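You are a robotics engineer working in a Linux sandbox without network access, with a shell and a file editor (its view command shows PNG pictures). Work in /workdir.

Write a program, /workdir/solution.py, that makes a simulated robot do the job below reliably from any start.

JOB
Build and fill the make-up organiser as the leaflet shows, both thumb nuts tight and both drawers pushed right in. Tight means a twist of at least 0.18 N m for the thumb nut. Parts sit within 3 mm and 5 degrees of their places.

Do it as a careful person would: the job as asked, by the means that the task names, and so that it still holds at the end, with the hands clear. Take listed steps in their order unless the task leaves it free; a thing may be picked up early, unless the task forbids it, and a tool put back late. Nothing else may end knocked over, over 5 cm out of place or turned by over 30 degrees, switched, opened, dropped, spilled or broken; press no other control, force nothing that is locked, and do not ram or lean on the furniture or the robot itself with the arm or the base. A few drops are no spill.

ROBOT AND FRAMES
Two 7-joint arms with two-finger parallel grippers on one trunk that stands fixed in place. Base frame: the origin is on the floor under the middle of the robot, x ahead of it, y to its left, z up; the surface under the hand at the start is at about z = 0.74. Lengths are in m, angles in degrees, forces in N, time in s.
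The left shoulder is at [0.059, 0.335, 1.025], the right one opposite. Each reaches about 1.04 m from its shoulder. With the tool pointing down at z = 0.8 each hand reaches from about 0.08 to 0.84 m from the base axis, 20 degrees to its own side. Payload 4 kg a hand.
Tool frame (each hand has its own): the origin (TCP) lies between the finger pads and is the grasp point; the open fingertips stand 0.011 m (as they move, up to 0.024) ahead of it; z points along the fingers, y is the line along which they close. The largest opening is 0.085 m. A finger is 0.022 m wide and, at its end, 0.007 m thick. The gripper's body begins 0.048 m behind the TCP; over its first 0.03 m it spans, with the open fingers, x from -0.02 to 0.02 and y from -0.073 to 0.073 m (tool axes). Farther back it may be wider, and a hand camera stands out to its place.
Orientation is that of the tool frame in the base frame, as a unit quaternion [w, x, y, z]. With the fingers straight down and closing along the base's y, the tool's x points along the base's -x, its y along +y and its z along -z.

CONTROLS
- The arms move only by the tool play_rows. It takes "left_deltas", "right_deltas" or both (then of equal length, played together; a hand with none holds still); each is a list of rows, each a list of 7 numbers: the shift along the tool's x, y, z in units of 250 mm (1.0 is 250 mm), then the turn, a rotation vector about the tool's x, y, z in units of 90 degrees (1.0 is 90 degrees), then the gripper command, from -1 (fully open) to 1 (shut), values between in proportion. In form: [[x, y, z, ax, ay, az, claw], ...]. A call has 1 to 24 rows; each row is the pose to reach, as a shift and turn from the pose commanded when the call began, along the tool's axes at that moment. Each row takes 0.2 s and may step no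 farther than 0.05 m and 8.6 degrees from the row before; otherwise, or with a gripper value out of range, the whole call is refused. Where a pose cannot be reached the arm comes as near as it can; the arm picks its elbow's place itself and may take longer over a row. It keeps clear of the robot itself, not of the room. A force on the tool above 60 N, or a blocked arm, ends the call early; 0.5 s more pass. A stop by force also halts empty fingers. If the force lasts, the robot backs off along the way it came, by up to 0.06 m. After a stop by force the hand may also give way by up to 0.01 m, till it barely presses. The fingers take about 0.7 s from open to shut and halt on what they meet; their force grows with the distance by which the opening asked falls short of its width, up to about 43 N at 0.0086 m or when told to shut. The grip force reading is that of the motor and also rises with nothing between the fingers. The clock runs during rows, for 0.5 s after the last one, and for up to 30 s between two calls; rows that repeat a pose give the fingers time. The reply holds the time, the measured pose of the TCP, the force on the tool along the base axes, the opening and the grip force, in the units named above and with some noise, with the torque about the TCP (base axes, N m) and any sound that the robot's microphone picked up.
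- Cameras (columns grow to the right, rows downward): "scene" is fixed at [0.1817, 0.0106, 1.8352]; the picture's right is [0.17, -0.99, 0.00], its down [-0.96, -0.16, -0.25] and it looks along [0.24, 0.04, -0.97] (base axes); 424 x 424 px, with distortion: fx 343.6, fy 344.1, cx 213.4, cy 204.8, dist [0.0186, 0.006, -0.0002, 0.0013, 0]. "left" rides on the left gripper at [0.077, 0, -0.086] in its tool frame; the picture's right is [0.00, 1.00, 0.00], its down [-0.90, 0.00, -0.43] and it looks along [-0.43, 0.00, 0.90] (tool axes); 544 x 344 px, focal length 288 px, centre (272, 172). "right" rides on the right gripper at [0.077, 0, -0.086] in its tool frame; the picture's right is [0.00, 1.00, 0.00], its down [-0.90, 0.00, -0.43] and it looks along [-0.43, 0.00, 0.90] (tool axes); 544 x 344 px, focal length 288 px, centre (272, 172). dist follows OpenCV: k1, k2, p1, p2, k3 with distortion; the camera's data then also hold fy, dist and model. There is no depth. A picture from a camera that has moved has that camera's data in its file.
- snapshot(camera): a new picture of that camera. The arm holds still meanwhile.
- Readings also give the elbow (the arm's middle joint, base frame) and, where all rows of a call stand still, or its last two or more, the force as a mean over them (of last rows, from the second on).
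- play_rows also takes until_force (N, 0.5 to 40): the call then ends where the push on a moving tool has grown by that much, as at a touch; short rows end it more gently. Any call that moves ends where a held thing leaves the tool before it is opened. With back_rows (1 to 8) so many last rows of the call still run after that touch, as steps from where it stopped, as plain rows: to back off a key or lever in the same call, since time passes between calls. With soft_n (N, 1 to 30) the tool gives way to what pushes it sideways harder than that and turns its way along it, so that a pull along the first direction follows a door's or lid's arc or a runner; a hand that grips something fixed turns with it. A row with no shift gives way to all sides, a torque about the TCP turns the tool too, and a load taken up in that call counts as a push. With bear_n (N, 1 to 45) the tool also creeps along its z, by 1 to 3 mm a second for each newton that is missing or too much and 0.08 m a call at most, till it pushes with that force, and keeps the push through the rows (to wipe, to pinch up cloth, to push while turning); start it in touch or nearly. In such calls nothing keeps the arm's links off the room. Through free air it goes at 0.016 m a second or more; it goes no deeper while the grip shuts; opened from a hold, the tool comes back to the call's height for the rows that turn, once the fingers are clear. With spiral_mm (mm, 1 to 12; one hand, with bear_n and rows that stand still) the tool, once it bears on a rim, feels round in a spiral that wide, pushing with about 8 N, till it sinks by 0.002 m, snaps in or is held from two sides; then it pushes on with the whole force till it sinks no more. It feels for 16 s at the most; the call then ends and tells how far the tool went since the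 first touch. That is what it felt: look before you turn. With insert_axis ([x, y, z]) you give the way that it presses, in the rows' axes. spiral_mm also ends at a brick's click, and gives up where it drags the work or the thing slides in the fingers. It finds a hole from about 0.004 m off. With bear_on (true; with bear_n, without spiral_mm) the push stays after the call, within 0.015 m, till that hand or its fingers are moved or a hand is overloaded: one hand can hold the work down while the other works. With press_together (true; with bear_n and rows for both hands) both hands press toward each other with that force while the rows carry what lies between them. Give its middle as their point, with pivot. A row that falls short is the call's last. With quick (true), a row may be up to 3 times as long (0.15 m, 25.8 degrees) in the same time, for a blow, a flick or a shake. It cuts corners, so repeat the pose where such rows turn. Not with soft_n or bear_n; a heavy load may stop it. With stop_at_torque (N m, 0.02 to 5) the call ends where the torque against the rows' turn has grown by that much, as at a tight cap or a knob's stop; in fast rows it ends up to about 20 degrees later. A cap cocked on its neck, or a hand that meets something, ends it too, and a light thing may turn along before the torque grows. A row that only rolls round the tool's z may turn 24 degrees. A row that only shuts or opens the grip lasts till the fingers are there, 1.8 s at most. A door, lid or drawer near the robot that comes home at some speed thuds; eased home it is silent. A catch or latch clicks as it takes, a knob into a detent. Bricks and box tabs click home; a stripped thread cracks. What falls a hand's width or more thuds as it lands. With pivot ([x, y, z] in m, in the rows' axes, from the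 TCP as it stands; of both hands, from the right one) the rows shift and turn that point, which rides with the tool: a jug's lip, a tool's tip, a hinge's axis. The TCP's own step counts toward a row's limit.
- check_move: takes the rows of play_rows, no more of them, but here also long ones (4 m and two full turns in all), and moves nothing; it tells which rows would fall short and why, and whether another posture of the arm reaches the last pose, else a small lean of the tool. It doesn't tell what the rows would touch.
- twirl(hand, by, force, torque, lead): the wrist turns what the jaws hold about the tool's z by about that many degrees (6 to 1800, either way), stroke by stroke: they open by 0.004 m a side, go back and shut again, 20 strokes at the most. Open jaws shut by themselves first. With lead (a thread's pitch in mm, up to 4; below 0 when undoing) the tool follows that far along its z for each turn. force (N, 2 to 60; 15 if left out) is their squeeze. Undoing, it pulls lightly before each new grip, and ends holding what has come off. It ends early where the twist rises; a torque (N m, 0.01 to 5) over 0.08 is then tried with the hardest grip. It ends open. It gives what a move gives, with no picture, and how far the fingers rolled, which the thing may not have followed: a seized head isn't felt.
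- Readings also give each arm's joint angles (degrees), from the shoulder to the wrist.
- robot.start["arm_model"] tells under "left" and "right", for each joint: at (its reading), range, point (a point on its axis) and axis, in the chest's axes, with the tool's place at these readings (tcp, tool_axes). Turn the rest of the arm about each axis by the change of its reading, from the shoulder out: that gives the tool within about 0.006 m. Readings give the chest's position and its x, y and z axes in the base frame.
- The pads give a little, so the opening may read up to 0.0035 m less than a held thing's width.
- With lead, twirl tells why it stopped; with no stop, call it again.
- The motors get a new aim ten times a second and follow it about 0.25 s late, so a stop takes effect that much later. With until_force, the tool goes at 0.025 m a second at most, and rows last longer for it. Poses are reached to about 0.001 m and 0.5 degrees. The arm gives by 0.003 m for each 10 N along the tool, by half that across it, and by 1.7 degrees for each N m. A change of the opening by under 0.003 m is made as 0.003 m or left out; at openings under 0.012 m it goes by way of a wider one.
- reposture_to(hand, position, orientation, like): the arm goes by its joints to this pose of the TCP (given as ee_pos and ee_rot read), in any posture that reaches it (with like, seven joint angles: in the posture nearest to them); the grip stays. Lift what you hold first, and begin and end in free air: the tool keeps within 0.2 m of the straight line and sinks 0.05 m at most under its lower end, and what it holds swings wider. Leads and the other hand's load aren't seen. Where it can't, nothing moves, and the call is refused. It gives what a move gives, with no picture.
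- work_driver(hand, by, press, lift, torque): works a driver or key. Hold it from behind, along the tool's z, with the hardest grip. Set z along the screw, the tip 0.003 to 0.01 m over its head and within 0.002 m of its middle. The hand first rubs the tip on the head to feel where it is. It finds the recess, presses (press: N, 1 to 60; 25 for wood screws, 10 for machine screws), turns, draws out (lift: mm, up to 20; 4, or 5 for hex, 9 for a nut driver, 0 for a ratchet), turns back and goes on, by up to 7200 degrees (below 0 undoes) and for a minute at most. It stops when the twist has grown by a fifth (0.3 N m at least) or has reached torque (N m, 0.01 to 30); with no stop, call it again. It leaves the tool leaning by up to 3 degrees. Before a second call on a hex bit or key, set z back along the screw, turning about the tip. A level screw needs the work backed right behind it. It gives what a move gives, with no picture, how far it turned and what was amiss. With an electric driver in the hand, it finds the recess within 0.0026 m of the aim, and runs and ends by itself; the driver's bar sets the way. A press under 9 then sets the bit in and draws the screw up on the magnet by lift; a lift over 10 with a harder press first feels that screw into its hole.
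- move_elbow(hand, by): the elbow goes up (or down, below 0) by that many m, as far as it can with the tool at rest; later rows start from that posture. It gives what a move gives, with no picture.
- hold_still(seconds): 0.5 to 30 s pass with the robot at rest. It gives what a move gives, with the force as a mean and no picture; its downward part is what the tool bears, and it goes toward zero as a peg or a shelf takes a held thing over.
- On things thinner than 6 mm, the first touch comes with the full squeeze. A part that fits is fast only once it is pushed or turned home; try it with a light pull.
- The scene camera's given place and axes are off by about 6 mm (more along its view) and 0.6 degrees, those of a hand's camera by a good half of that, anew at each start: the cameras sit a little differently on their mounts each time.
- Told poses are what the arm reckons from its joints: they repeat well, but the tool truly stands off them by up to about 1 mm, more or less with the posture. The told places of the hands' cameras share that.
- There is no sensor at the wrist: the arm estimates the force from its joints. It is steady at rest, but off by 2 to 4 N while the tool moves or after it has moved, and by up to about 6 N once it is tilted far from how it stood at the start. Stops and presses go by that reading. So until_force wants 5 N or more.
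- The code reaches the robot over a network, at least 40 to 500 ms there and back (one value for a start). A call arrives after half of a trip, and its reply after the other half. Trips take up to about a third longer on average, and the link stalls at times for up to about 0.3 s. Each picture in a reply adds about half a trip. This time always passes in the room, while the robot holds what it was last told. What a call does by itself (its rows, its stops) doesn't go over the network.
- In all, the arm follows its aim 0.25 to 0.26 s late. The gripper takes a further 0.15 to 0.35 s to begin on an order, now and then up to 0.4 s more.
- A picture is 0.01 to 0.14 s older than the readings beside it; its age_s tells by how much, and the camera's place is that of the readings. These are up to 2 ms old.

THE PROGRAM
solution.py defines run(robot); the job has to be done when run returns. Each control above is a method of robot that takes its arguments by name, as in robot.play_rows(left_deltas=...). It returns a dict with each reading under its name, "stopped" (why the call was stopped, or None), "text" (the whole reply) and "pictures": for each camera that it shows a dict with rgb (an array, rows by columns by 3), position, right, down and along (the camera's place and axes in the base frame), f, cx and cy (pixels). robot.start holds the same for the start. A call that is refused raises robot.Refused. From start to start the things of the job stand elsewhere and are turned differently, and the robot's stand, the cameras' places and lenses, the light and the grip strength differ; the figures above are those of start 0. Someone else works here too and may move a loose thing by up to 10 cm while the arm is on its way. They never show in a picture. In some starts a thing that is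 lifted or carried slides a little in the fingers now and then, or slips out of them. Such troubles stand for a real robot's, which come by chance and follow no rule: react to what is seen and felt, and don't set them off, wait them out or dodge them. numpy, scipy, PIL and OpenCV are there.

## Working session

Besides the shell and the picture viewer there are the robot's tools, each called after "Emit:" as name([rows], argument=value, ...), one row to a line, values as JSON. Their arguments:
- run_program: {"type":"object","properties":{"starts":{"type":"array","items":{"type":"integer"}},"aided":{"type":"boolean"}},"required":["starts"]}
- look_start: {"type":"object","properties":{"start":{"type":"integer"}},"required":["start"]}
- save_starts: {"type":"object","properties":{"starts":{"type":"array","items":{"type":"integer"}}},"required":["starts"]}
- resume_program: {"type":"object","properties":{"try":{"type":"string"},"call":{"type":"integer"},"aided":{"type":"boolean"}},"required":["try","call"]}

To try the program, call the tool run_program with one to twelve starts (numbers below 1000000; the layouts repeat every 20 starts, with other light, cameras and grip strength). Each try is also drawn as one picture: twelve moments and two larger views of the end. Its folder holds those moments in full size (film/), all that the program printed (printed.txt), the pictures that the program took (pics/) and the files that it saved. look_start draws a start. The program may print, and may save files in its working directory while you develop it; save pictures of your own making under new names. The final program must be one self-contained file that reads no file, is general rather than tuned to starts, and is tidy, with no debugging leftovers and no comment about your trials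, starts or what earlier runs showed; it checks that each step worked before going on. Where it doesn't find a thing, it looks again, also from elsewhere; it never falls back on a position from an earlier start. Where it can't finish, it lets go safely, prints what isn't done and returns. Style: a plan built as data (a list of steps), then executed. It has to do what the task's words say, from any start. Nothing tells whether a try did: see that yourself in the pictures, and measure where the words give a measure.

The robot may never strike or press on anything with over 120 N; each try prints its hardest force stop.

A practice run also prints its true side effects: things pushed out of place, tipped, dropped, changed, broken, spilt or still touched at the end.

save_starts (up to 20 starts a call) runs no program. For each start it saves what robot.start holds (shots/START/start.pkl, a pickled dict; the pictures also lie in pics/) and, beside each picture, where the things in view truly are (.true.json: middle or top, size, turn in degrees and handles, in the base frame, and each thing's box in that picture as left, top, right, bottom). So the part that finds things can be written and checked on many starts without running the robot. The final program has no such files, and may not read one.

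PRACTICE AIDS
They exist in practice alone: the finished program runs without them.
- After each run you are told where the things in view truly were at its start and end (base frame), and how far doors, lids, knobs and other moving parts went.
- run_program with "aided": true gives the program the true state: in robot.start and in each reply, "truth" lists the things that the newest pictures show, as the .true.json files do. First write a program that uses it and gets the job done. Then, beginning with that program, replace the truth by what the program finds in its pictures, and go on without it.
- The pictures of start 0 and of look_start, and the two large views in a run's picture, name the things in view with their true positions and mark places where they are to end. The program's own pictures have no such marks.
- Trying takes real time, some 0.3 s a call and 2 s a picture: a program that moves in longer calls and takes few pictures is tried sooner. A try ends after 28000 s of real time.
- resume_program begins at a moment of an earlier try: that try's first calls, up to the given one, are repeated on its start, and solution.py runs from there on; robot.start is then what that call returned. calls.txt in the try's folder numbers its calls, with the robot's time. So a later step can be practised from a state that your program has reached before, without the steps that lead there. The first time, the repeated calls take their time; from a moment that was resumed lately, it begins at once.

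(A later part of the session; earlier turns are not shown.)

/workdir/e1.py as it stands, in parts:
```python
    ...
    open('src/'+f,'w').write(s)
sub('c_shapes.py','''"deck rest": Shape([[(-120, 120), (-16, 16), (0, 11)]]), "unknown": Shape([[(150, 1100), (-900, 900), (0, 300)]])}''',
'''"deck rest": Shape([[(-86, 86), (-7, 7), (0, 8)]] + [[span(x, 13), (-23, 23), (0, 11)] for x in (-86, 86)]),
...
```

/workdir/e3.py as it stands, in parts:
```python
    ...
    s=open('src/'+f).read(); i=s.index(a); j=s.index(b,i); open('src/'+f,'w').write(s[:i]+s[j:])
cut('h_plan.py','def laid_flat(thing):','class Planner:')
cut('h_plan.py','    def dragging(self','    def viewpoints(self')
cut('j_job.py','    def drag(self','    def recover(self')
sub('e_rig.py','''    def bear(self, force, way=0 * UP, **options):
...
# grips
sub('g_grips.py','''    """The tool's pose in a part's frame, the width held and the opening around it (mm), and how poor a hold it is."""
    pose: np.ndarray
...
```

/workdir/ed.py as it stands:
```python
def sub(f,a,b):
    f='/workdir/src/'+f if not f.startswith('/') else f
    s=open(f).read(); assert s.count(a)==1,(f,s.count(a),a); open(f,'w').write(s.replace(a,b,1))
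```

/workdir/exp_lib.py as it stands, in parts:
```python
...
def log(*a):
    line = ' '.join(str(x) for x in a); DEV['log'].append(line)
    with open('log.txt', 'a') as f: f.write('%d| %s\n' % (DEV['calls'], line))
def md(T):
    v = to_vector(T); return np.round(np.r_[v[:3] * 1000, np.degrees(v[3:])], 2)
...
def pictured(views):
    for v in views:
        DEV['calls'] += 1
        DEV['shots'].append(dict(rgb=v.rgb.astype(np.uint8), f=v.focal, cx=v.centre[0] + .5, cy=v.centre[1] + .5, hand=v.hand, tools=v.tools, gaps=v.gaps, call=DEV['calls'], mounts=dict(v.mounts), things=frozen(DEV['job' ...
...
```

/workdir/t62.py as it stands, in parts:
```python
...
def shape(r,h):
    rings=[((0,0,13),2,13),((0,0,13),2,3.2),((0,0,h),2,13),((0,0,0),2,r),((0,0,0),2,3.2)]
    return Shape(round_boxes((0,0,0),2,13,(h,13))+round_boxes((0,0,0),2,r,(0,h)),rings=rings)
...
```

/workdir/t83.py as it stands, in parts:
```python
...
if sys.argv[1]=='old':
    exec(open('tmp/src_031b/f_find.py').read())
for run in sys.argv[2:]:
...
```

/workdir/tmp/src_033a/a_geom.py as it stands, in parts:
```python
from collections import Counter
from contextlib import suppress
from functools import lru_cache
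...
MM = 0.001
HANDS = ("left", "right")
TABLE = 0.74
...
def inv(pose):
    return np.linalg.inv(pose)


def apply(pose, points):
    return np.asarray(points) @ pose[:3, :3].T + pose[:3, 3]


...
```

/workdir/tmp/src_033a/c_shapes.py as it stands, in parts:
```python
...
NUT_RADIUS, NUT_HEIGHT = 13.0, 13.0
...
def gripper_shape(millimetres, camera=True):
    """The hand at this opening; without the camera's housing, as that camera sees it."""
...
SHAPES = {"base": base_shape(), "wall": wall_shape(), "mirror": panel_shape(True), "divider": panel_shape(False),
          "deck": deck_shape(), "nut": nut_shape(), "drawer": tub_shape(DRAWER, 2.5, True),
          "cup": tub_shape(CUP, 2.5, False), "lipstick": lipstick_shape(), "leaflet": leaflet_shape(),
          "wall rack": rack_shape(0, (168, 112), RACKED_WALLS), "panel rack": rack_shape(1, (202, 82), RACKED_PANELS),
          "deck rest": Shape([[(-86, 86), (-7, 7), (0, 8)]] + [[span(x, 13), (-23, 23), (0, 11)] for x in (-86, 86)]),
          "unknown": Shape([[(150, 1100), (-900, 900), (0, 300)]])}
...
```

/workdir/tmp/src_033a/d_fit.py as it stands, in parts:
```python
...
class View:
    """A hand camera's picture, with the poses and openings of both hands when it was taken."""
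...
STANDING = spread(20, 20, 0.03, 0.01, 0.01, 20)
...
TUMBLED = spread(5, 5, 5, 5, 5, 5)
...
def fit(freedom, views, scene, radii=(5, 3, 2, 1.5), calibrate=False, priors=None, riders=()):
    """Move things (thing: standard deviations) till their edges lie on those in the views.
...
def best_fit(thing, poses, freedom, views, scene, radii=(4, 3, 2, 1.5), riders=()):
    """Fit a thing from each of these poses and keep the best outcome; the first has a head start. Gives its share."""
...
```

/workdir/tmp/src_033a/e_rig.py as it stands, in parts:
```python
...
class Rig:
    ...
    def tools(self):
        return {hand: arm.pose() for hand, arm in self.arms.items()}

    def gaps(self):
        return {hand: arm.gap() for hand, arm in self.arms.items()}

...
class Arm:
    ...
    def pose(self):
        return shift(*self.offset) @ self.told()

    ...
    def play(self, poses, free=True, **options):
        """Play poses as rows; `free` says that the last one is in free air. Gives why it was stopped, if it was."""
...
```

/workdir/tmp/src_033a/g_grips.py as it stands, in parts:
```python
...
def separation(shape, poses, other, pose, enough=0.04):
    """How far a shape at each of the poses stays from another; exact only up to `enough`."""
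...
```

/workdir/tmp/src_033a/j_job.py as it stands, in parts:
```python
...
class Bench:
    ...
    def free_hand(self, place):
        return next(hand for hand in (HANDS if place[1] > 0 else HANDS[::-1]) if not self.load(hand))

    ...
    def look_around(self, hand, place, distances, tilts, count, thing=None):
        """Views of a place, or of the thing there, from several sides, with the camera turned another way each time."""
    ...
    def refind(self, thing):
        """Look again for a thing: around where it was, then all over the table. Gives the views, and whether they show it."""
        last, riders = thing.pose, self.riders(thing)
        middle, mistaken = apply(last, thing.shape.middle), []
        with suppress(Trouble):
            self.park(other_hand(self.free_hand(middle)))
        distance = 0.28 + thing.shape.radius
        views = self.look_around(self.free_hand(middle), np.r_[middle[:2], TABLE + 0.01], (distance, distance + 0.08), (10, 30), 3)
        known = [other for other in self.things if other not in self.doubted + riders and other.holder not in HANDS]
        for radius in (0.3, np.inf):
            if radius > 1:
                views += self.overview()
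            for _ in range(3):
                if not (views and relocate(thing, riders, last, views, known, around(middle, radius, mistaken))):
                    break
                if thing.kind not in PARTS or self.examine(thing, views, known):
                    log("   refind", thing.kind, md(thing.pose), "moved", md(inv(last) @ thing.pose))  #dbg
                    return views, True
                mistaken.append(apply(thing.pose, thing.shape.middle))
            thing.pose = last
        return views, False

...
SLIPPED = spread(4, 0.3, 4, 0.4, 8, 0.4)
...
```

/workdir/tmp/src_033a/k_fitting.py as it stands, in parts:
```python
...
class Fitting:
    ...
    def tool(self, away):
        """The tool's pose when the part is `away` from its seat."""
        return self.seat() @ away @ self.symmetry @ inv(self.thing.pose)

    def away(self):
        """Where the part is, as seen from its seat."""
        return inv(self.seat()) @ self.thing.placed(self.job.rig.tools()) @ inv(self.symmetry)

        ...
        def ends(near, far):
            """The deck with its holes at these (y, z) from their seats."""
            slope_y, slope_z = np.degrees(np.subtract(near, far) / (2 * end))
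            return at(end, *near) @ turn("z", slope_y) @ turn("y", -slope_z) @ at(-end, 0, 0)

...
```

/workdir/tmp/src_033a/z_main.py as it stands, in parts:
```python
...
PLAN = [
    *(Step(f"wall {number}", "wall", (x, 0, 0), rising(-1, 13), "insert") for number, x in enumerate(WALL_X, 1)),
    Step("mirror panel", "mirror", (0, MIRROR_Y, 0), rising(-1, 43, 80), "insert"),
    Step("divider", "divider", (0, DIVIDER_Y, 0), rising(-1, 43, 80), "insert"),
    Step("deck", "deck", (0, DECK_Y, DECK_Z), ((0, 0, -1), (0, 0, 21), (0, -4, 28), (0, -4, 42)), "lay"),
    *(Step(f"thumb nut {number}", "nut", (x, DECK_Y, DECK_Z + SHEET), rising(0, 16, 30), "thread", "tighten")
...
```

```bash
cd /workdir && sed -n 2290,2770p solution.py
```

```text
                if arm.gap() > 0.0012:
                    self.leave_below(hand)
                else:
                    self.lose(self.load(hand))
                    arm.go(arm.aimed() @ shift(z=-0.03))


# ---------------------------------------------------------------- putting parts in their seats

SEATED = spread(0.6, 0.6, 0.3, 0.3, 0.3, 0.3)
TIGHT = 0.28
EFFORT = 60
SNUG_TRIES = [(0, 0, yaw) for yaw in (0, 0, 0.5, -0.5, 1, -1)]
LOOSE_TRIES = [(0, 0, 0)] + [(1.3 * x, 1.3 * y, 0) for x, y in ((1, 0), (-1, 0), (0, 1), (0, -1), *product((1, -1), (1, -1)))]


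class Step(NamedTuple):
    """A part, its seat on the base and the way from there into free air (mm), how it is put in and how brought home."""
    name: str
    kind: str
    seat: tuple
    way: tuple
    method: str
    finish: str = None
    colour: str = None

    def takes(self, thing):
        return thing.kind == self.kind and self.colour in (None, thing.colour)


class Fitting:
    """One hand brings a part into its seat, while the other hand's camera watches."""

    def __init__(self, job, hand, step, thing, symmetry):
        self.job, self.hand, self.step, self.thing, self.symmetry = job, hand, step, thing, symmetry
        self.arm = job.arms[hand]
        self.cameras = [hand]
        self.felt = False

    def run(self):
        """Do what is left to do, also after a mishap."""
        if self.thing.holder == self.hand:
            try:
                self.hover()
                self.review_walls()
                getattr(self, self.step.method)()
            except Trouble:
                if not (self.job.has_lost(self.hand) and self.is_guided()):
                    self.withdraw()
                    raise
                self.job.release(self.hand, self.job.base)
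                self.inspect()
        if self.step.finish:
            getattr(self, self.step.finish)()
        self.confirm()

    def seat(self):
        return self.job.base.pose @ at(*self.step.seat)

    def home(self):
        """The part's pose on the base once it is in its seat."""
        return at(*self.step.seat) @ self.symmetry

    def tool(self, away):
        """The tool's pose when the part is `away` from its seat."""
        return self.seat() @ away @ self.symmetry @ inv(self.thing.pose)

    def away(self):
        """Where the part is, as seen from its seat."""
        return inv(self.seat()) @ self.thing.placed(self.job.rig.tools()) @ inv(self.symmetry)

    def height(self, x=0):
        """How many mm the part is above its seat, at this place along it."""
        return apply(self.away(), (x * MM, 0, 0))[2] / MM

    def is_guided(self):
        """Whether the part is so far in that it stays on its way without the hand."""
        return np.linalg.norm(self.away()[:3, 3]) / MM < np.linalg.norm(self.step.way[1]) - 8

    def hover(self):
        """Bring the part to the outer end of its way, and the other hand's camera to where it sees that."""
        job, other = self.job, other_hand(self.hand)
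        tools = [self.tool(at(*offset)) for offset in self.step.way]
        inner, outer = tools[0], tools[-1]
        tools.append(inner @ shift(z=-BACK))
        job.make_room(self.hand, tools)
        job.travel(self.hand, moved(outer, 0.012 * UP))
        if job.watch(other, self.thing, [inner @ self.thing.pose, outer @ self.thing.pose], tools):
            self.cameras = [other, self.hand]

    def review_walls(self):
        """Make sure that the walls stand as they were put, as long as no panel holds them."""
        job, walls = self.job, list(self.job.seated.values())
        if walls and all(wall.thing.kind == "wall" for wall in walls):
            views = job.look(*self.cameras)
            self.track_base(views)
            for wall in walls:
                if job.strays.count(wall.thing) < 3 and in_sight(wall.thing, views, job.things):
                    if wall.judge(views) < 0.45 or not wall.is_home():
                        wall.give_up()
                        raise Trouble(f"{wall.step.name} doesn't stand as it was put")
                    wall.thing.pose = wall.home()

    def withdraw(self):
        """Take a part that is still held back out along its way."""
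        if self.thing.holder == self.hand and not self.job.has_lost(self.hand) and np.linalg.norm(self.away()[:3, 3]) < 0.12:
            way = np.array(self.step.way) * MM
            for start, end in zip(way, way[1:]):
                left = max((end - self.away()[:3, 3]) @ unit(end - start), 0)
                self.arm.feel(moved(self.arm.aimed(), self.seat()[:3, :3] @ unit(end - start) * left), 15)

    def track_base(self, views):
        job, base = self.job, self.job.base
        riders = [rider for rider in job.riders(base) if rider is not self.thing]
        last = base.pose
        share = fit({base: SLID}, views, job.things, (4, 3, 2, 1.5), riders=riders)[base]
        for enough, shifts, yaws in ((0.78, (-2, 0, 2), (0,)), (0.65, (-5, 0, 5), (-2, 0, 2))):
            if share < enough:
                starts = [last @ flat(x * MM, y * MM, 0, yaw) for x, y, yaw in product(shifts, shifts, yaws)]
                share = best_fit(base, [base.pose] + starts, SLID, views, job.things, riders=riders)
        if share < 0.5:
            base.pose = last
            job.doubt(base)
            raise Trouble("the base isn't where it was")

    def measure(self):
        views = self.job.look(*self.cameras)
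        self.track_base(views)
        self.job.measure(self.hand, views, over_base=True, guided=self.is_guided())

    def advance(self, away):
        """Set the part on course, then move it on to `away` or till it meets something."""
        goal, now = self.tool(away), self.arm.aimed()
        left = (now - goal)[:3, 3] @ self.seat()[:3, :3]
        left = left * (np.abs(left) == np.abs(left).max())
        first = moved(goal, self.seat()[:3, :3] @ (left - np.clip(left, -0.002, 0.002)))
        rows = np.concatenate([between(now, first, 0.003), between(first, goal, 0.003)])
        stopped = self.arm.play(rows, free=away[2, 3] > 0.012, until_force=5)

    def feel_in(self):
        """Feel round for the opening, bearing on the rim."""
        self.arm.spiral(8, 2)

    def lower(self, offset, slack=2.2):
        """Lower the part to `offset` (mm); where it lands on a rim, feel for the opening."""
        enough, snug = max(offset[2], 0) + slack, self.thing.kind != "cup"
        for x, y, yaw in SNUG_TRIES if snug else LOOSE_TRIES:
            self.measure()
            if self.height() > enough:
                self.advance(at(*offset) @ at(x, y, 0) @ turn("z", yaw * 0.06 / max(self.thing.shape.radius, 0.06)))
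            landed = self.height()
            if landed > enough and snug:
                self.feel_in()
            if self.height() < enough:
                return
            if offset[2] < 0 and self.is_guided() and self.height() > landed - 6 and self.settles():
                return
            self.arm.go(moved(self.arm.pose(), 0.006 * UP))
        raise Trouble(f"the {self.step.name} doesn't go in")

    def settles(self):
        """Open the fingers and see whether the part is home without them; if not, they take it again."""
        thing, held = self.thing, self.thing.pose
        self.arm.jaws(self.job.holds[self.hand].grip.opening * MM)
        thing.holder, thing.pose = self.job.base, at(*self.step.seat) @ self.away() @ self.symmetry
        home = False
        with suppress(Trouble):
            home = self.inspect() > 0.5 and self.is_home()
        thing.holder, thing.pose = self.hand, inv(self.arm.pose()) @ thing.placed() if home else held
        if not home:
            self.arm.jaws(0)
        return home

    def insert(self):
        """Lower the part down its way and let go."""
        for offset in self.step.way[::-1]:
            if self.height() > offset[2] + 2.2:
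                self.lower(offset)
        self.job.release(self.hand, self.job.base)

    def lay(self):
        """Thread the deck onto the stud by the hand, swing its far end onto the other stud, and lower it."""
        end = STUD_X * np.sign((self.symmetry @ inv(self.thing.pose))[0, 3])

        def ends(near, far):
            """The deck with its holes at these (y, z) from their seats."""
            slope_y, slope_z = np.degrees(np.subtract(near, far) / (2 * end))
            return at(end, *near) @ turn("z", slope_y) @ turn("y", -slope_z) @ at(-end, 0, 0)

        def swing(near, far, width):
            rows = [self.tool(ends((0, near), (width * share, far))) for share in (-1, -0.5, 0, 0.5, 1, 1, 0.5, 0, -0.5, -1, -1, 0)]
            self.arm.play(rows, free=False)

        for near, far in (((-4, 42), (-4, 42)), ((-4, 26), (-5, 29)), ((0, 21), (-3, 26)), ((0, 10), (-3, 20))):
            self.measure()
            self.advance(ends(near, far))
        if self.height(end) > 13:
            self.feel_in()
        for width in (3, 4, 5, 6):
            if self.height(end) > 13:
                raise Trouble("the deck doesn't go over the stud")
            swing(9, 16 - width, width)
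            self.measure()
            if self.height(-end) < 17.5 - width:
                break
        else:
            raise Trouble("the deck doesn't go over the far stud")
        self.advance(ends((0, -1), (0, -2)))
        if self.height(end) > 2.2:
            self.feel_in()
        self.measure()
        if self.height(-end) > 2.2:
            swing(0, -3, 2)
        self.job.release(self.hand, self.job.base)

    def thread(self):
        """Set the nut on its stud."""
        for offset in self.step.way[:0:-1]:
            self.lower(offset)
        self.lower((0, 0, 5), 4.5)
        self.arm.jaws(0.036)
        self.thing.holder, self.thing.pose = self.job.base, self.home()

    def tighten(self):
        """Spin the nut down till it is tight."""
        arm = self.arm
        self.job.park(other_hand(self.hand))
        self.cameras = [self.hand]
        for _ in range(8):
            yaw = yaw_of(inv(self.seat()) @ arm.aimed())
            arm.jaws(max(arm.gap(), 0.032))
            arm.go(self.seat() @ flat(0, 0, 0.0055 + fingertip(0.026), yaw) @ turn("x", 180))
            reason = arm.twirl(720, lead=1.0, torque=TIGHT)
            self.felt = bool(reason) and "torque asked" in reason
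            seen = self.inspect() > 0.3
            if self.felt or not seen:
                break
        arm.go(arm.aimed() @ shift(z=-BACK))
        if seen and not self.felt:
            if self.height() > 5:
                self.give_up()
            raise Trouble(f"the {self.step.name} doesn't get tight")

    def slide(self):
        """Start the drawer in its bay and let go of it."""
        inner, mouth, above = np.array(self.step.way)
        for offset in (above, mouth):
            self.measure()
            self.advance(at(*offset))
        for x, z in ((0, 0), (0, -0.7), (0, 0.7), (0.8, 0), (-0.8, 0), (0, -1.4)):
            self.measure()
            self.advance(at(*mouth + (x, 10, z)))
            self.measure()
            if self.away()[1, 3] / MM > mouth[1] + 8:
                break
            self.advance(at(*mouth))
        else:
            raise Trouble(f"{self.step.name} doesn't go into its bay")
        self.advance(at(*inner))
        self.measure()
        self.job.release(self.hand, self.job.base)

    def push(self):
        """Push the drawer by its knob, with shut fingers, till it stops."""
        job, pushes = self.job, pushes_of("drawer")
        clear = min(self.away()[1, 3] / MM, 0) - 4
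        berth = Berth(self.seat(), np.array([(0, -MM, 0), (0, clear * MM, 0)]) @ self.seat()[:3, :3].T)
        costs = np.array([job.planner.rate(hand, self.thing, pushes, berth) + (hand != self.hand) for hand in HANDS])
        if not np.isfinite(costs).any():
            raise Trouble(f"no hand gets at the knob of {self.step.name}")
        (side, index), = cheapest(costs, 1)
        hand, push = HANDS[side], pushes[index].pose
        arm = job.arms[hand]
        arm.jaws(0)
        job.make_room(hand, [self.seat() @ push])
        job.travel(hand, self.seat() @ at(0, clear, 0) @ push)
        for force in (5, 6, 8, 11):
            arm.feel(self.seat() @ at(0, 3, 0) @ push, force)
            pushed = arm.pose() @ inv(push)
            if (inv(self.seat()) @ pushed)[1, 3] > -0.0008:
                break
        arm.go(arm.pose() @ inv(push) @ at(0, -8, 0) @ push)
        arm.go(arm.aimed() @ shift(z=-BACK))
        self.track_base(job.look(*self.cameras))
        depth = (inv(self.seat()) @ pushed)[1, 3] / MM
        self.thing.pose = at(*self.step.seat) @ at(0, min(depth, 0), 0)
        if depth < -1.5:
            raise Trouble(f"{self.step.name} sticks")
        self.felt = depth < 2.4

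    def inspect(self):
        views = self.job.look(*self.cameras)
        self.track_base(views)
        return self.judge(views)

    def judge(self, views):
        """Fit the part, let go of, to views: in its seat, unless another pose fits clearly better.

        Gives the share of its edges that were found.
        """
        thing, home, last = self.thing, self.home(), self.thing.pose
        share = best_fit(thing, [home], SEATED, views, self.job.things, (3, 2, 1.5))
        seated, outward = thing.pose, unit(np.subtract(self.step.way[1], self.step.way[0]))
        starts = [last] + [at(*outward * distance) @ home for distance in (3, 6, 9, 12)]
        starts += [home @ turn("y", lean) for lean in (-4, 4) if thing.kind == "wall"]
        other = best_fit(thing, starts, JOLTED, views, self.job.things) if share < 0.88 else 0
        if other > max(share + 0.12, 0.6):
            return other
        thing.pose = seated
        return share

    def is_home(self):
        away, shape = self.away(), self.thing.shape
        feet = shape.corners[shape.corners[:, 2] == shape.low[2]]
        lean = 2.5 if self.thing.kind == "wall" else 4
        return ((apply(away, feet) - feet)[:, 2].max() < 0.0026 and away[2, 2] > np.cos(np.radians(lean))
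                and np.linalg.norm((apply(away, shape.middle) - shape.middle)[:2]) < 0.004)

    def confirm(self):
        """Make sure that the part sits in its seat, with looks from elsewhere if the first leaves doubt."""
        job, thing = self.job, self.thing
        for hand in (None, self.hand, other_hand(self.hand)):
            if hand and job.watch(hand, thing, [thing.placed()]):
                self.cameras = [hand]
            seen = self.inspect() > 0.5
            if (seen or self.felt) and self.is_home():
                thing.pose = self.home()
                if thing.kind == "cup" and thing in job.sureness:
                    self.check_mouth()
                job.seated[self.step.name] = self
                return
        if not (seen and self.step.finish):
            self.give_up()
        raise Trouble(f"the {self.step.name} doesn't sit in its place")

    def check_mouth(self):
        """Look into a cup that had tumbled, to see that it stands with its mouth up."""
        try:
            self.job.check_way_round(self.thing, self.job.look_at_end(self.hand, self.thing))
        except Trouble:
            self.give_up()
            raise

    def give_up(self):
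        self.job.seated.pop(self.step.name, None)
        self.job.lose(self.thing)


class Job(Handling):
    """Works through the steps of a plan."""

    def __init__(self, robot):
        super().__init__(robot)
        self.seated = {}
        self.fitting = None

    def left_of(self, plan):
        return [step for step in plan if step.name not in self.seated]

    def carry_out(self, plan):
        """Work on the first step that isn't done, by as many changes of grip and fresh starts as it takes."""
        effort = Counter()
        while self.left_of(plan):
            step = self.left_of(plan)[0]
            effort[step] += 1
            if effort[step] > EFFORT:
                raise Trouble(f"the {step.name} doesn't get to its place")
            try:
                self.settle_doubts()
                self.work_on(step)
            except Trouble as trouble:
                effort[step] += 4
                if effort[step] >= EFFORT:
                    raise
                self.recover()

    def work_on(self, step):
        """Do the next thing that brings a step on."""
        if self.fitting and self.fitting.step is step and self.fitting.thing.holder is self.base:
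            return self.fitting.run()
        berth = Berth(self.base.pose @ at(*step.seat), np.array(step.way) * MM @ self.base.pose[:3, :3].T)
        hand = next((hand for hand in HANDS if self.load(hand)), None)
        if hand is None:
            return self.fetch(step, berth)
        thing = self.load(hand)
        if not step.takes(thing) or self.planner.is_blocked(thing, berth):
            return self.put_aside(hand) if thing.kind in STANDERS else self.let_go(hand)
        grip, start = self.holds[hand].grip._replace(pose=inv(thing.pose)), thing.placed(self.rig.tools())
        target = (self.planner.seating(hand, thing, grip, start, berth)
                  or self.planner.detour(hand, thing, grip, start, self.planner.offers(thing, berth)))
        if target is None:
            self.planner.failed_grips.append((thing, self.holds[hand].grip))
            spot = (thing in self.strays or not grip.firm) and self.planner.open_spot(hand, thing, grip, start)
            if spot:
                self.set_down(hand, spot)
                self.lose(thing)
            self.let_go(hand)
            raise Trouble(f"the {step.kind} can't be brought to its place in this grip")
        if isinstance(target, Meeting):
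            self.hand_over(hand, target)
        elif target.way is LIFT:
            self.set_down(hand, target)
        else:
            self.fitting = Fitting(self, hand, step, thing, inv(berth.pose) @ target.pose)
            self.fitting.run()

    def fetch(self, step, berth):
        """Pick up a part for a step, one that has gone astray first; else what is in its way."""
        loose = [thing for thing in self.things if step.takes(thing) and thing.holder is not self.base]
        if not loose:
            thing = next(thing for thing in self.missing if step.takes(thing))
            self.missing.remove(thing)
            self.things.append(thing)
            self.doubt(thing)
            raise Trouble(f"the {step.kind} is nowhere to be seen")
        for group in [[thing] for thing in loose if thing in self.strays] + [loose] + [[thing] for thing in loose]:
            choice = self.planner.fetching(group, berth) or len(group) == 1 and self.clearing(group[0], berth)
            if choice:
                return self.pick(*choice)
        for thing in loose:
            choice = thing.holder is None and self.planner.shifting(thing)
            if choice:
                return self.pick(*choice)
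            choice = thing.holder is None and self.planner.dragging(thing)
            if choice:
                return self.drag(thing, *choice)
        self.doubt(loose[0].holder or loose[0])
        raise Trouble(f"there is no way to bring a {step.kind} to its place")

    def clearing(self, thing, berth):
        """Which hand is to pick up which loose thing that keeps a part from its seat, and in which grip; or None."""
        planner, ends = self.planner, (thing.placed(), berth.pose)
        loose = [other for other in self.standers() if other is not thing]
        loose.sort(key=lambda other: min(separation(other.shape, other.pose[None], thing.shape, end, 1)[0] for end in ends))
        planner.ignored, culprits = loose[:5], []
        for other in loose[:5][::-1] if planner.fetching([thing], berth) else []:
            planner.ignored.remove(other)
            if not planner.fetching([thing], berth):
                planner.ignored.append(other)
                culprits.append(other)
        planner.ignored = []
        for other in culprits:
            grips = grips_of(other.kind)
            costs = np.array([planner.rate_takings(hand, other, grips) for hand in HANDS])
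            for side, index in cheapest(costs, 1):
                return HANDS[side], other, grips[index]
        return None

    def put_aside(self, hand):
        """Stand what a hand holds on a free spot, well away from the organiser and from where it stood."""
        thing = self.load(hand)
        grip, start = self.holds[hand].grip._replace(pose=inv(thing.pose)), thing.placed(self.rig.tools())
        shunned = np.vstack([apply(self.base.pose, [(x, -0.07, 0) for x in (-0.12, 0, 0.12)]), self.origins[thing][:3, 3]])
        berth = self.planner.spot(hand, thing, grip, start, [(hand, grip)], shunned)
        if berth is None:
            raise Trouble(f"there is no free spot for the {thing.kind}")
        self.set_down(hand, berth)

    def let_go(self, hand):
        """Put down what a hand holds: where it came from, else on a free spot, else on what is below it."""
        for way in (lambda: self.set_down(hand, Berth(self.origins[self.load(hand)], LIFT)), lambda: self.put_aside(hand)):
            if self.load(hand):
                with suppress(Trouble):
                    way()
        if self.load(hand):
            self.leave_below(hand)

    def stand_down(self):
        """Leave both hands empty and clear of everything."""
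        for hand in HANDS:
            with suppress(Trouble):
                self.recover()
                self.let_go(hand)
                self.park(hand)


# ---------------------------------------------------------------- the plan

# What stands on the table: kind, colour, and what it carries where (mm).
STOCK = [
    *((kind, None, []) for kind in ("base", "deck", "leaflet")),
```

```bash
cd /workdir && sed -n 1510,1560p solution.py; for n in 383 1144 1190 1309 1381 1707 2000 2207 2480; do echo "--$n"; sed -n "${n}p" solution.py; done; grep -n -B1 -A2 "views = \[View\|stopped = self.arm.play(rows, free=away" src/*.py | cut -c1-220
```

```text
                    gaps[some] = np.minimum(gaps[some], least.reshape(some.sum(), -1).min(1))
        costs = (np.array([grip.cost for grip in grips]) / 2 + 3 * (1 + tools[:, 2, 2]) - 1.5 * self.arms[hand].sign * tools[:, 1, 3]
                 + 1.5 * np.exp(-np.maximum(room, 0) / 10) + np.exp(-np.maximum(gaps, 0) / 0.004))
        for failed in [berth.pose @ grip.pose for other, grip in self.failed_grips if other is thing]:
            costs += np.linalg.norm((tools - failed)[:, :3] @ (0.04, 0, -0.06, 1), axis=1) < 0.018
        return np.where(gaps > 0.0012, costs, np.inf)

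    def rate_takings(self, hand, thing, grips):
        """The costs of picking a part up; they are higher where other things hide a small part from the hand's camera."""
        pose = thing.placed()
        cameras = pose @ np.array([grip.pose for grip in grips]) @ shift(z=-BACK) @ CAMERA_MOUNT
        blind = hidden(cameras[:, :3, 3], apply(pose, thing.shape.middle), [(*pair, 0.005) for pair in self.obstacles(thing)])
        return self.rate(hand, thing, grips, Berth(pose, LIFT)) + 1.5 * blind * (thing.kind in STANDERS)

    def rate_seatings(self, hand, thing, grips, berth):
        """Costs by symmetry of the part (rows) and grip (columns). A nut is turned, so the tool must stand upright on it."""
        turns = symmetries(thing.kind)
        apt = [index for index, grip in enumerate(grips) if grip.firm and (thing.kind != "nut" or grip.pose[2, 2] < -0.985)]
        costs = np.full((len(turns), len(grips)), np.inf)
        if apt and not self.is_blocked(thing, berth):
            turned = [grips[index]._replace(pose=symmetry @ grips[index].pose) for symmetry in turns for index in apt]
            costs[:, apt] = self.rate(hand, thing, turned, berth).reshape(len(turns), -1)
        return costs

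    def route(self, hand, start, spin, goal, opening, load=None, other=None, moving=None, effort=0):
        """Rows that lead from one tool pose to another through free air, or None.

        The hand leaves and arrives along straight lines; between those its joints move evenly.
        Where that finds no roomy way, up to `effort` ways that bulge out at random are tried.
        """
        arm, obstacles = self.arms[hand], self.obstacles(moving)

        def room_unspun(tools):
            return arm.room(arm.solve(tools) * (1, 1, 1, 1, 1, 0))

        def clearance(tools):
            gaps = self.hand_clearance(hand, tools, opening, obstacles)
            if load:
                gaps = np.minimum(gaps, self.clearance(load.shape, tools @ load.pose, obstacles))
            if other:
                gaps = np.minimum(gaps, self.arm_clearance(hand, tools, load, other) * 0.5)
            return gaps

        def lowness(pose):
            """A cost for crossing the table so low that a thing that was moved meanwhile could be in the way."""
            lowest = apply(pose @ load.pose, load.shape.corners)[:, 2].min() if load else np.inf
            crossing = np.linalg.norm((goal - start)[:2, 3]) > 0.1
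            return 0.2 * (crossing and min(lowest, pose[2, 3] - 0.025) < TABLE + 0.105)

        def exits(pose):
            inward = unit((arm.shoulder - pose[:3, 3]) * (1, 1, 0))
--383
    rings = [((0, 0, z), 2, radius) for z, radius in ((NUT_HEIGHT, NUT_RADIUS), (NUT_HEIGHT, 3.2), (4, NUT_RADIUS), (0, 7), (0, 3.6))]
--1144
            share = fit({thing: TUMBLED if tumbled else STANDING}, views, known + [thing] + riders, (4, 2.5, 1.5), riders=riders)[thing]
--1190
        disc = apply(pose, [(x * MM, -4 * MM * np.sign(facing), z * MM) for x, z in product(range(-28, 29, 8), range(98, 155, 8))])
--1309
    return [grip for grip in grips if separation(gripper_shape(grip.opening), grip.pose[None], SHAPES[kind], np.eye(4))[0] > 0.0012]
--1381
        return [*(Pinch(y, 36, 50, abs(along) / 60, upper, [((along, 0, 88), 10), ((along, 0, 91), 7)]) for along in (-18, 0, 18)),
--1707
        twists = np.array([[self.twist(hand, thing.placed() @ held, goals[:, None] @ held) for hand in HANDS] for thing in things])
--2000
        views = self.look_around(self.free_hand(middle), np.r_[middle[:2], TABLE + 0.01], (distance, distance + 0.08), (10, 30), 3)
--2207
            best_fit(thing, [best[2] if margin < 0 else inv(hold.grip.pose)] + starts[:8], SLIPPED, views, self.things, (5, 3.5, 2.5, 1.5))
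--2480
            rows = [self.tool(ends((0, near), (width * share, far))) for share in (-1, -0.5, 0, 0.5, 1, 1, 0.5, 0, -0.5, -1, -1, 0)]
src/e_rig.py-45-            self.arms[hand].note_pictured(tools[hand])
src/e_rig.py:46:        views = [View(pictures[hand], hand, tools, self.gaps(), self.mounts) for hand in hands]
src/e_rig.py-47-        pictured(views)  #dbg
src/e_rig.py-48-        return views
--
src/k_fitting.py-134-        rows = np.concatenate([between(now, first, 0.003), between(first, goal, 0.003)])
src/k_fitting.py:135:        stopped = self.arm.play(rows, free=away[2, 3] > 0.012, until_force=5)
src/k_fitting.py-136-        log("   advance", md(away)[:3], "stopped" if stopped else "", md(self.away()), self.arm.reading("ft_force"))  #dbg
src/k_fitting.py-137-
```

```bash
cd /workdir && cat > tmp/tidy.py <<'EOF'
from ed import sub
sub('a_geom.py', 'from collections import Counter\n', '''"""Builds the make-up organiser and fills it, as its leaflet shows.

The hand cameras find the parts by fitting models of them to pictures. For each step of PLAN one hand fetches the
part and brings it into its seat while the other hand's camera watches; the seat is checked before the next step.
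A part that was moved, has slid or has fallen is looked for and fetched anew.
"""
from collections import Counter
''')
sub('e_rig.py', '''        views = [View(pictures[hand], hand, tools, self.gaps(), self.mounts) for hand in hands]
        pictured(views)  #dbg
        return views
''', '''        pictured([View(pictures[hand], hand, tools, self.gaps(), self.mounts) for hand in hands])  #dbg
        return [View(pictures[hand], hand, tools, self.gaps(), self.mounts) for hand in hands]
''')
sub('k_fitting.py', '''        stopped = self.arm.play(rows, free=away[2, 3] > 0.012, until_force=5)
        log("   advance", md(away)[:3], "stopped" if stopped else "",''', '''        self.arm.play(rows, free=away[2, 3] > 0.012, until_force=5)
        log("   advance", md(away)[:3], "stopped" if self.job.rig.readings["stopped"] else "",''')
sub('c_shapes.py', '''    rings = [((0, 0, z), 2, radius) for z, radius in ((NUT_HEIGHT, NUT_RADIUS), (NUT_HEIGHT, 3.2), (4, NUT_RADIUS), (0, 7), (0, 3.6))]
''', '''    rims = (NUT_HEIGHT, NUT_RADIUS), (NUT_HEIGHT, 3.2), (4, NUT_RADIUS), (0, 7), (0, 3.6)
    rings = [((0, 0, z), 2, radius) for z, radius in rims]
''')
sub('f_find.py', '''            share = fit({thing: TUMBLED if tumbled else STANDING}, views, known + [thing] + riders, (4, 2.5, 1.5), riders=riders)[thing]
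''', '''            freedom = {thing: TUMBLED if tumbled else STANDING}
            share = fit(freedom, views, known + [thing] + riders, (4, 2.5, 1.5), riders=riders)[thing]
''')
sub('f_find.py', '''        disc = apply(pose, [(x * MM, -4 * MM * np.sign(facing), z * MM) for x, z in product(range(-28, 29, 8), range(98, 155, 8))])
''', '''        disc = apply(pose, MM * np.array(list(product(range(-28, 29, 8), [-4 * np.sign(facing)], range(98, 155, 8)))))
''')
sub('g_grips.py', '''    return [grip for grip in grips if separation(gripper_shape(grip.opening), grip.pose[None], SHAPES[kind], np.eye(4))[0] > 0.0012]
''', '''    return [grip for grip in grips
            if separation(gripper_shape(grip.opening), grip.pose[None], SHAPES[kind], np.eye(4))[0] > 0.0012]
''')
sub('g_grips.py', '''[((along, 0, 88), 10), ((along, 0, 91), 7)]) for along in (-18, 0, 18)),
''', '''[((along, 0, 88), 10), ((along, 0, 91), 7)])
                  for along in (-18, 0, 18)),
''')
sub('h_plan.py', '''        costs = (np.array([grip.cost for grip in grips]) / 2 + 3 * (1 + tools[:, 2, 2]) - 1.5 * self.arms[hand].sign * tools[:, 1, 3]
                 + 1.5''', '''        costs = (np.array([grip.cost for grip in grips]) / 2 + 3 * (1 + tools[:, 2, 2])
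                 - 1.5 * self.arms[hand].sign * tools[:, 1, 3]
                 + 1.5''')
sub('h_plan.py', '''goals[:, None] @ held) for hand in HANDS] for thing in things])
''', '''goals[:, None] @ held) for hand in HANDS]
                           for thing in things])
''')
sub('j_job.py', '''        distance = 0.28 + thing.shape.radius
        views = self.look_around(self.free_hand(middle), np.r_[middle[:2], TABLE + 0.01], (distance, distance + 0.08), (10, 30), 3)
''', '''        place, distance = np.r_[middle[:2], TABLE + 0.01], 0.28 + thing.shape.radius
        views = self.look_around(self.free_hand(middle), place, (distance, distance + 0.08), (10, 30), 3)
''')
sub('j_job.py', '''            best_fit(thing, [best[2] if margin < 0 else inv(hold.grip.pose)] + starts[:8], SLIPPED, views, self.things, (5, 3.5, 2.5, 1.5))
''', '''            starts = [best[2] if margin < 0 else inv(hold.grip.pose)] + starts[:8]
            best_fit(thing, starts, SLIPPED, views, self.things, (5, 3.5, 2.5, 1.5))
''')
sub('k_fitting.py', '''            rows = [self.tool(ends((0, near), (width * share, far))) for share in (-1, -0.5, 0, 0.5, 1, 1, 0.5, 0, -0.5, -1, -1, 0)]
            self.arm.play(rows, free=False)
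''', '''            shares = (-1, -0.5, 0, 0.5, 1, 1, 0.5, 0, -0.5, -1, -1, 0)
            self.arm.play([self.tool(ends((0, near), (width * share, far))) for share in shares], free=False)
''')
EOF
PYTHONPATH=/workdir python tmp/tidy.py; grep -n "def pictured" -A14 exp_lib.py; python mk.py final; python lint.py; grep -n "#dbg" src/*.py | cut -c1-200
```

```text
22:def pictured(views):
23-    for v in views:
24-        DEV['calls'] += 1
25-        DEV['shots'].append(dict(rgb=v.rgb.astype(np.uint8), f=v.focal, cx=v.centre[0] + .5, cy=v.centre[1] + .5, hand=v.hand, tools=v.tools, gaps=v.gaps, call=DEV['calls'], mounts=dict(v.mounts), things=frozen(DEV['job'].things) if DEV['job'] else [], tag=''))
26-def checkpoint(job, tag):
27-    DEV['states'][DEV['calls']] = dict(tag=tag, things=frozen(job.things), mounts=dict(job.rig.mounts), arms={h: (a.offset, a.aim, a.claw) for h, a in job.rig.arms.items()}, model=DEV['model'], extra=job.memory())
28-    log('== checkpoint', tag, 'clock', job.rig.readings['clock'], 'real %.0f' % (time.time() - DEV['t0']))
29-def save():
30-    pickle.dump(DEV['shots'], open('shots.pkl', 'wb')); pickle.dump(DEV['states'], open('states.pkl', 'wb'))
UNDEFINED x top 0
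UNDEFINED yaw top 0
UNDEFINED y top 0
UNDEFINED kind top 0
src/c_shapes.py:22:        self.lines = list(lines)  #dbg
src/e_rig.py:28:        called(self, control, arguments)  #dbg
src/e_rig.py:46:        pictured([View(pictures[hand], hand, tools, self.gaps(), self.mounts) for hand in hands])  #dbg
src/e_rig.py:110:                if not stopped: log("   short", self.hand, md(inv(self.aim) @ self.told()), self.reading("joint angles"))  #dbg
src/f_find.py:270:    log("   below", round(share, 2), md(inv(last) @ thing.pose))  #dbg
src/f_find.py:275:            log("   located", tumbled, round(rating, 2), round(share, 2), md(thing.pose))  #dbg
src/f_find.py:320:    log("   knob", round(votes, 1))  #dbg
src/f_find.py:345:    log("   way up", thing.kind, len(views), np.round(votes, 1))  #dbg
src/j_job.py:56:            log("   doubt", thing.kind, thing.colour)  #dbg
src/j_job.py:114:            log("   unwind", hand, self.arms[hand].reading("joint angles"))  #dbg
src/j_job.py:208:        log("mounts", [md(inv(CAMERA_MOUNT) @ m) for m in self.rig.mounts.values()])  #dbg
src/j_job.py:209:        for t in self.things: log("  ", t.kind, t.colour, md(t.placed()))  #dbg
src/j_job.py:216:            log("found", kind, colour, np.round((rating, share), 2))  #dbg
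src/j_job.py:244:                    log("   refind", thing.kind, md(thing.pose), "moved", md(inv(last) @ thing.pose))  #dbg
src/j_job.py:267:        log("   examined", found, md(thing.pose))  #dbg
src/j_job.py:295:                log("!! missing", thing.kind)  #dbg
src/j_job.py:351:        before = thing.placed()  #dbg
src/j_job.py:353:            log("   refit: not in sight", thing.kind)  #dbg
src/j_job.py:362:        log("   refit", thing.kind, round(share, 2), md(inv(before) @ thing.placed()))  #dbg
src/j_job.py:392:            log("   grasp", hand, thing.kind, "err", md(inv(arm.pose()) @ thing.placed() @ grip.pose), "gap", arm.gap(), grip.width, md(grip.pose))  #dbg
src/j_job.py:424:            log("   not in sight", thing.kind)  #dbg
src/j_job.py:441:                log("   still", round(best[0], 2), round(still[0], 2))  #dbg
src/j_job.py:456:            log("   slide?" if found[0] > best[0] + margin else "   no slide", round(best[0], 2), round(found[0], 2), md(thing.pose @ inv(best[2])))  #dbg
src/j_job.py:460:        log("   measure", thing.kind, len(views), round(share, 2), "held", md(thing.pose @ hold.grip.pose), self.arms[hand].gap())  #dbg
src/j_job.py:515:        log("   drag", thing.kind, hand, md(touch), np.round(pull * 1000))  #dbg
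src/j_job.py:519:        log("   dragged", md(arm.pose()), arm.reading("ft_force"))  #dbg
src/k_fitting.py:48:            checkpoint(self.job, "let go " + self.step.name)  #dbg
src/k_fitting.py:117:        log("   base", round(share, 2), md(inv(last) @ base.pose))  #dbg
src/k_fitting.py:136:        log("   advance", md(away)[:3], "stopped" if self.job.rig.readings["stopped"] else "", md(self.away()), self.arm.reading("ft_force"))  #dbg
src/k_fitting.py:141:        log("   spiral", md(self.away()), self.arm.reading("ft_force"))  #dbg
src/k_fitting.py:168:        log("   settles", home)  #dbg
src/k_fitting.py:204:            log("   ends", self.height(end), self.height(-end))  #dbg
src/k_fitting.py:213:        log("   ends", self.height(end), self.height(-end))  #dbg
src/k_fitting.py:279:        log("   push", hand, md(push), md(self.away()))  #dbg
src/k_fitting.py:283:            log("   pushed", md(inv(self.seat()) @ pushed), arm.reading("ft_force"))  #dbg
src/k_fitting.py:311:        log("   inspect", self.step.name, round(share, 2), round(other, 2), md(self.away()))  #dbg
src/k_fitting.py:362:    def memory(self):  #dbg
src/k_fitting.py:363:        ix = lambda t: self.things.index(t) if t in self.things else None; ft = lambda f: (f.hand, f.step.name, ix(f.thing), f.symmetry, f.cameras)  #dbg
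src/k_fitting.py:364:        return dict(holds={h: (tuple(g.grip), g.pose, 1) for h, g in self.holds.items()}, area=self.planner.area, seated={k: ix(f.thing) for k, f in self.seated.items()}, doubted=
src/k_fitting.py:374:            if not effort[step]: checkpoint(self, step.name)  #dbg
src/k_fitting.py:382:                log("!! trouble", trouble)  #dbg
src/k_fitting.py:383:                checkpoint(self, "trouble")  #dbg
src/k_fitting.py:416:            checkpoint(self, "held " + step.name)  #dbg
```

```bash
cd /workdir && cp -r src tmp/src_033 && cp solution.py tmp/final_033.py && md5sum solution.py
```

```text
3e721c9bc506a237ca13be87533a5ee4  solution.py
```

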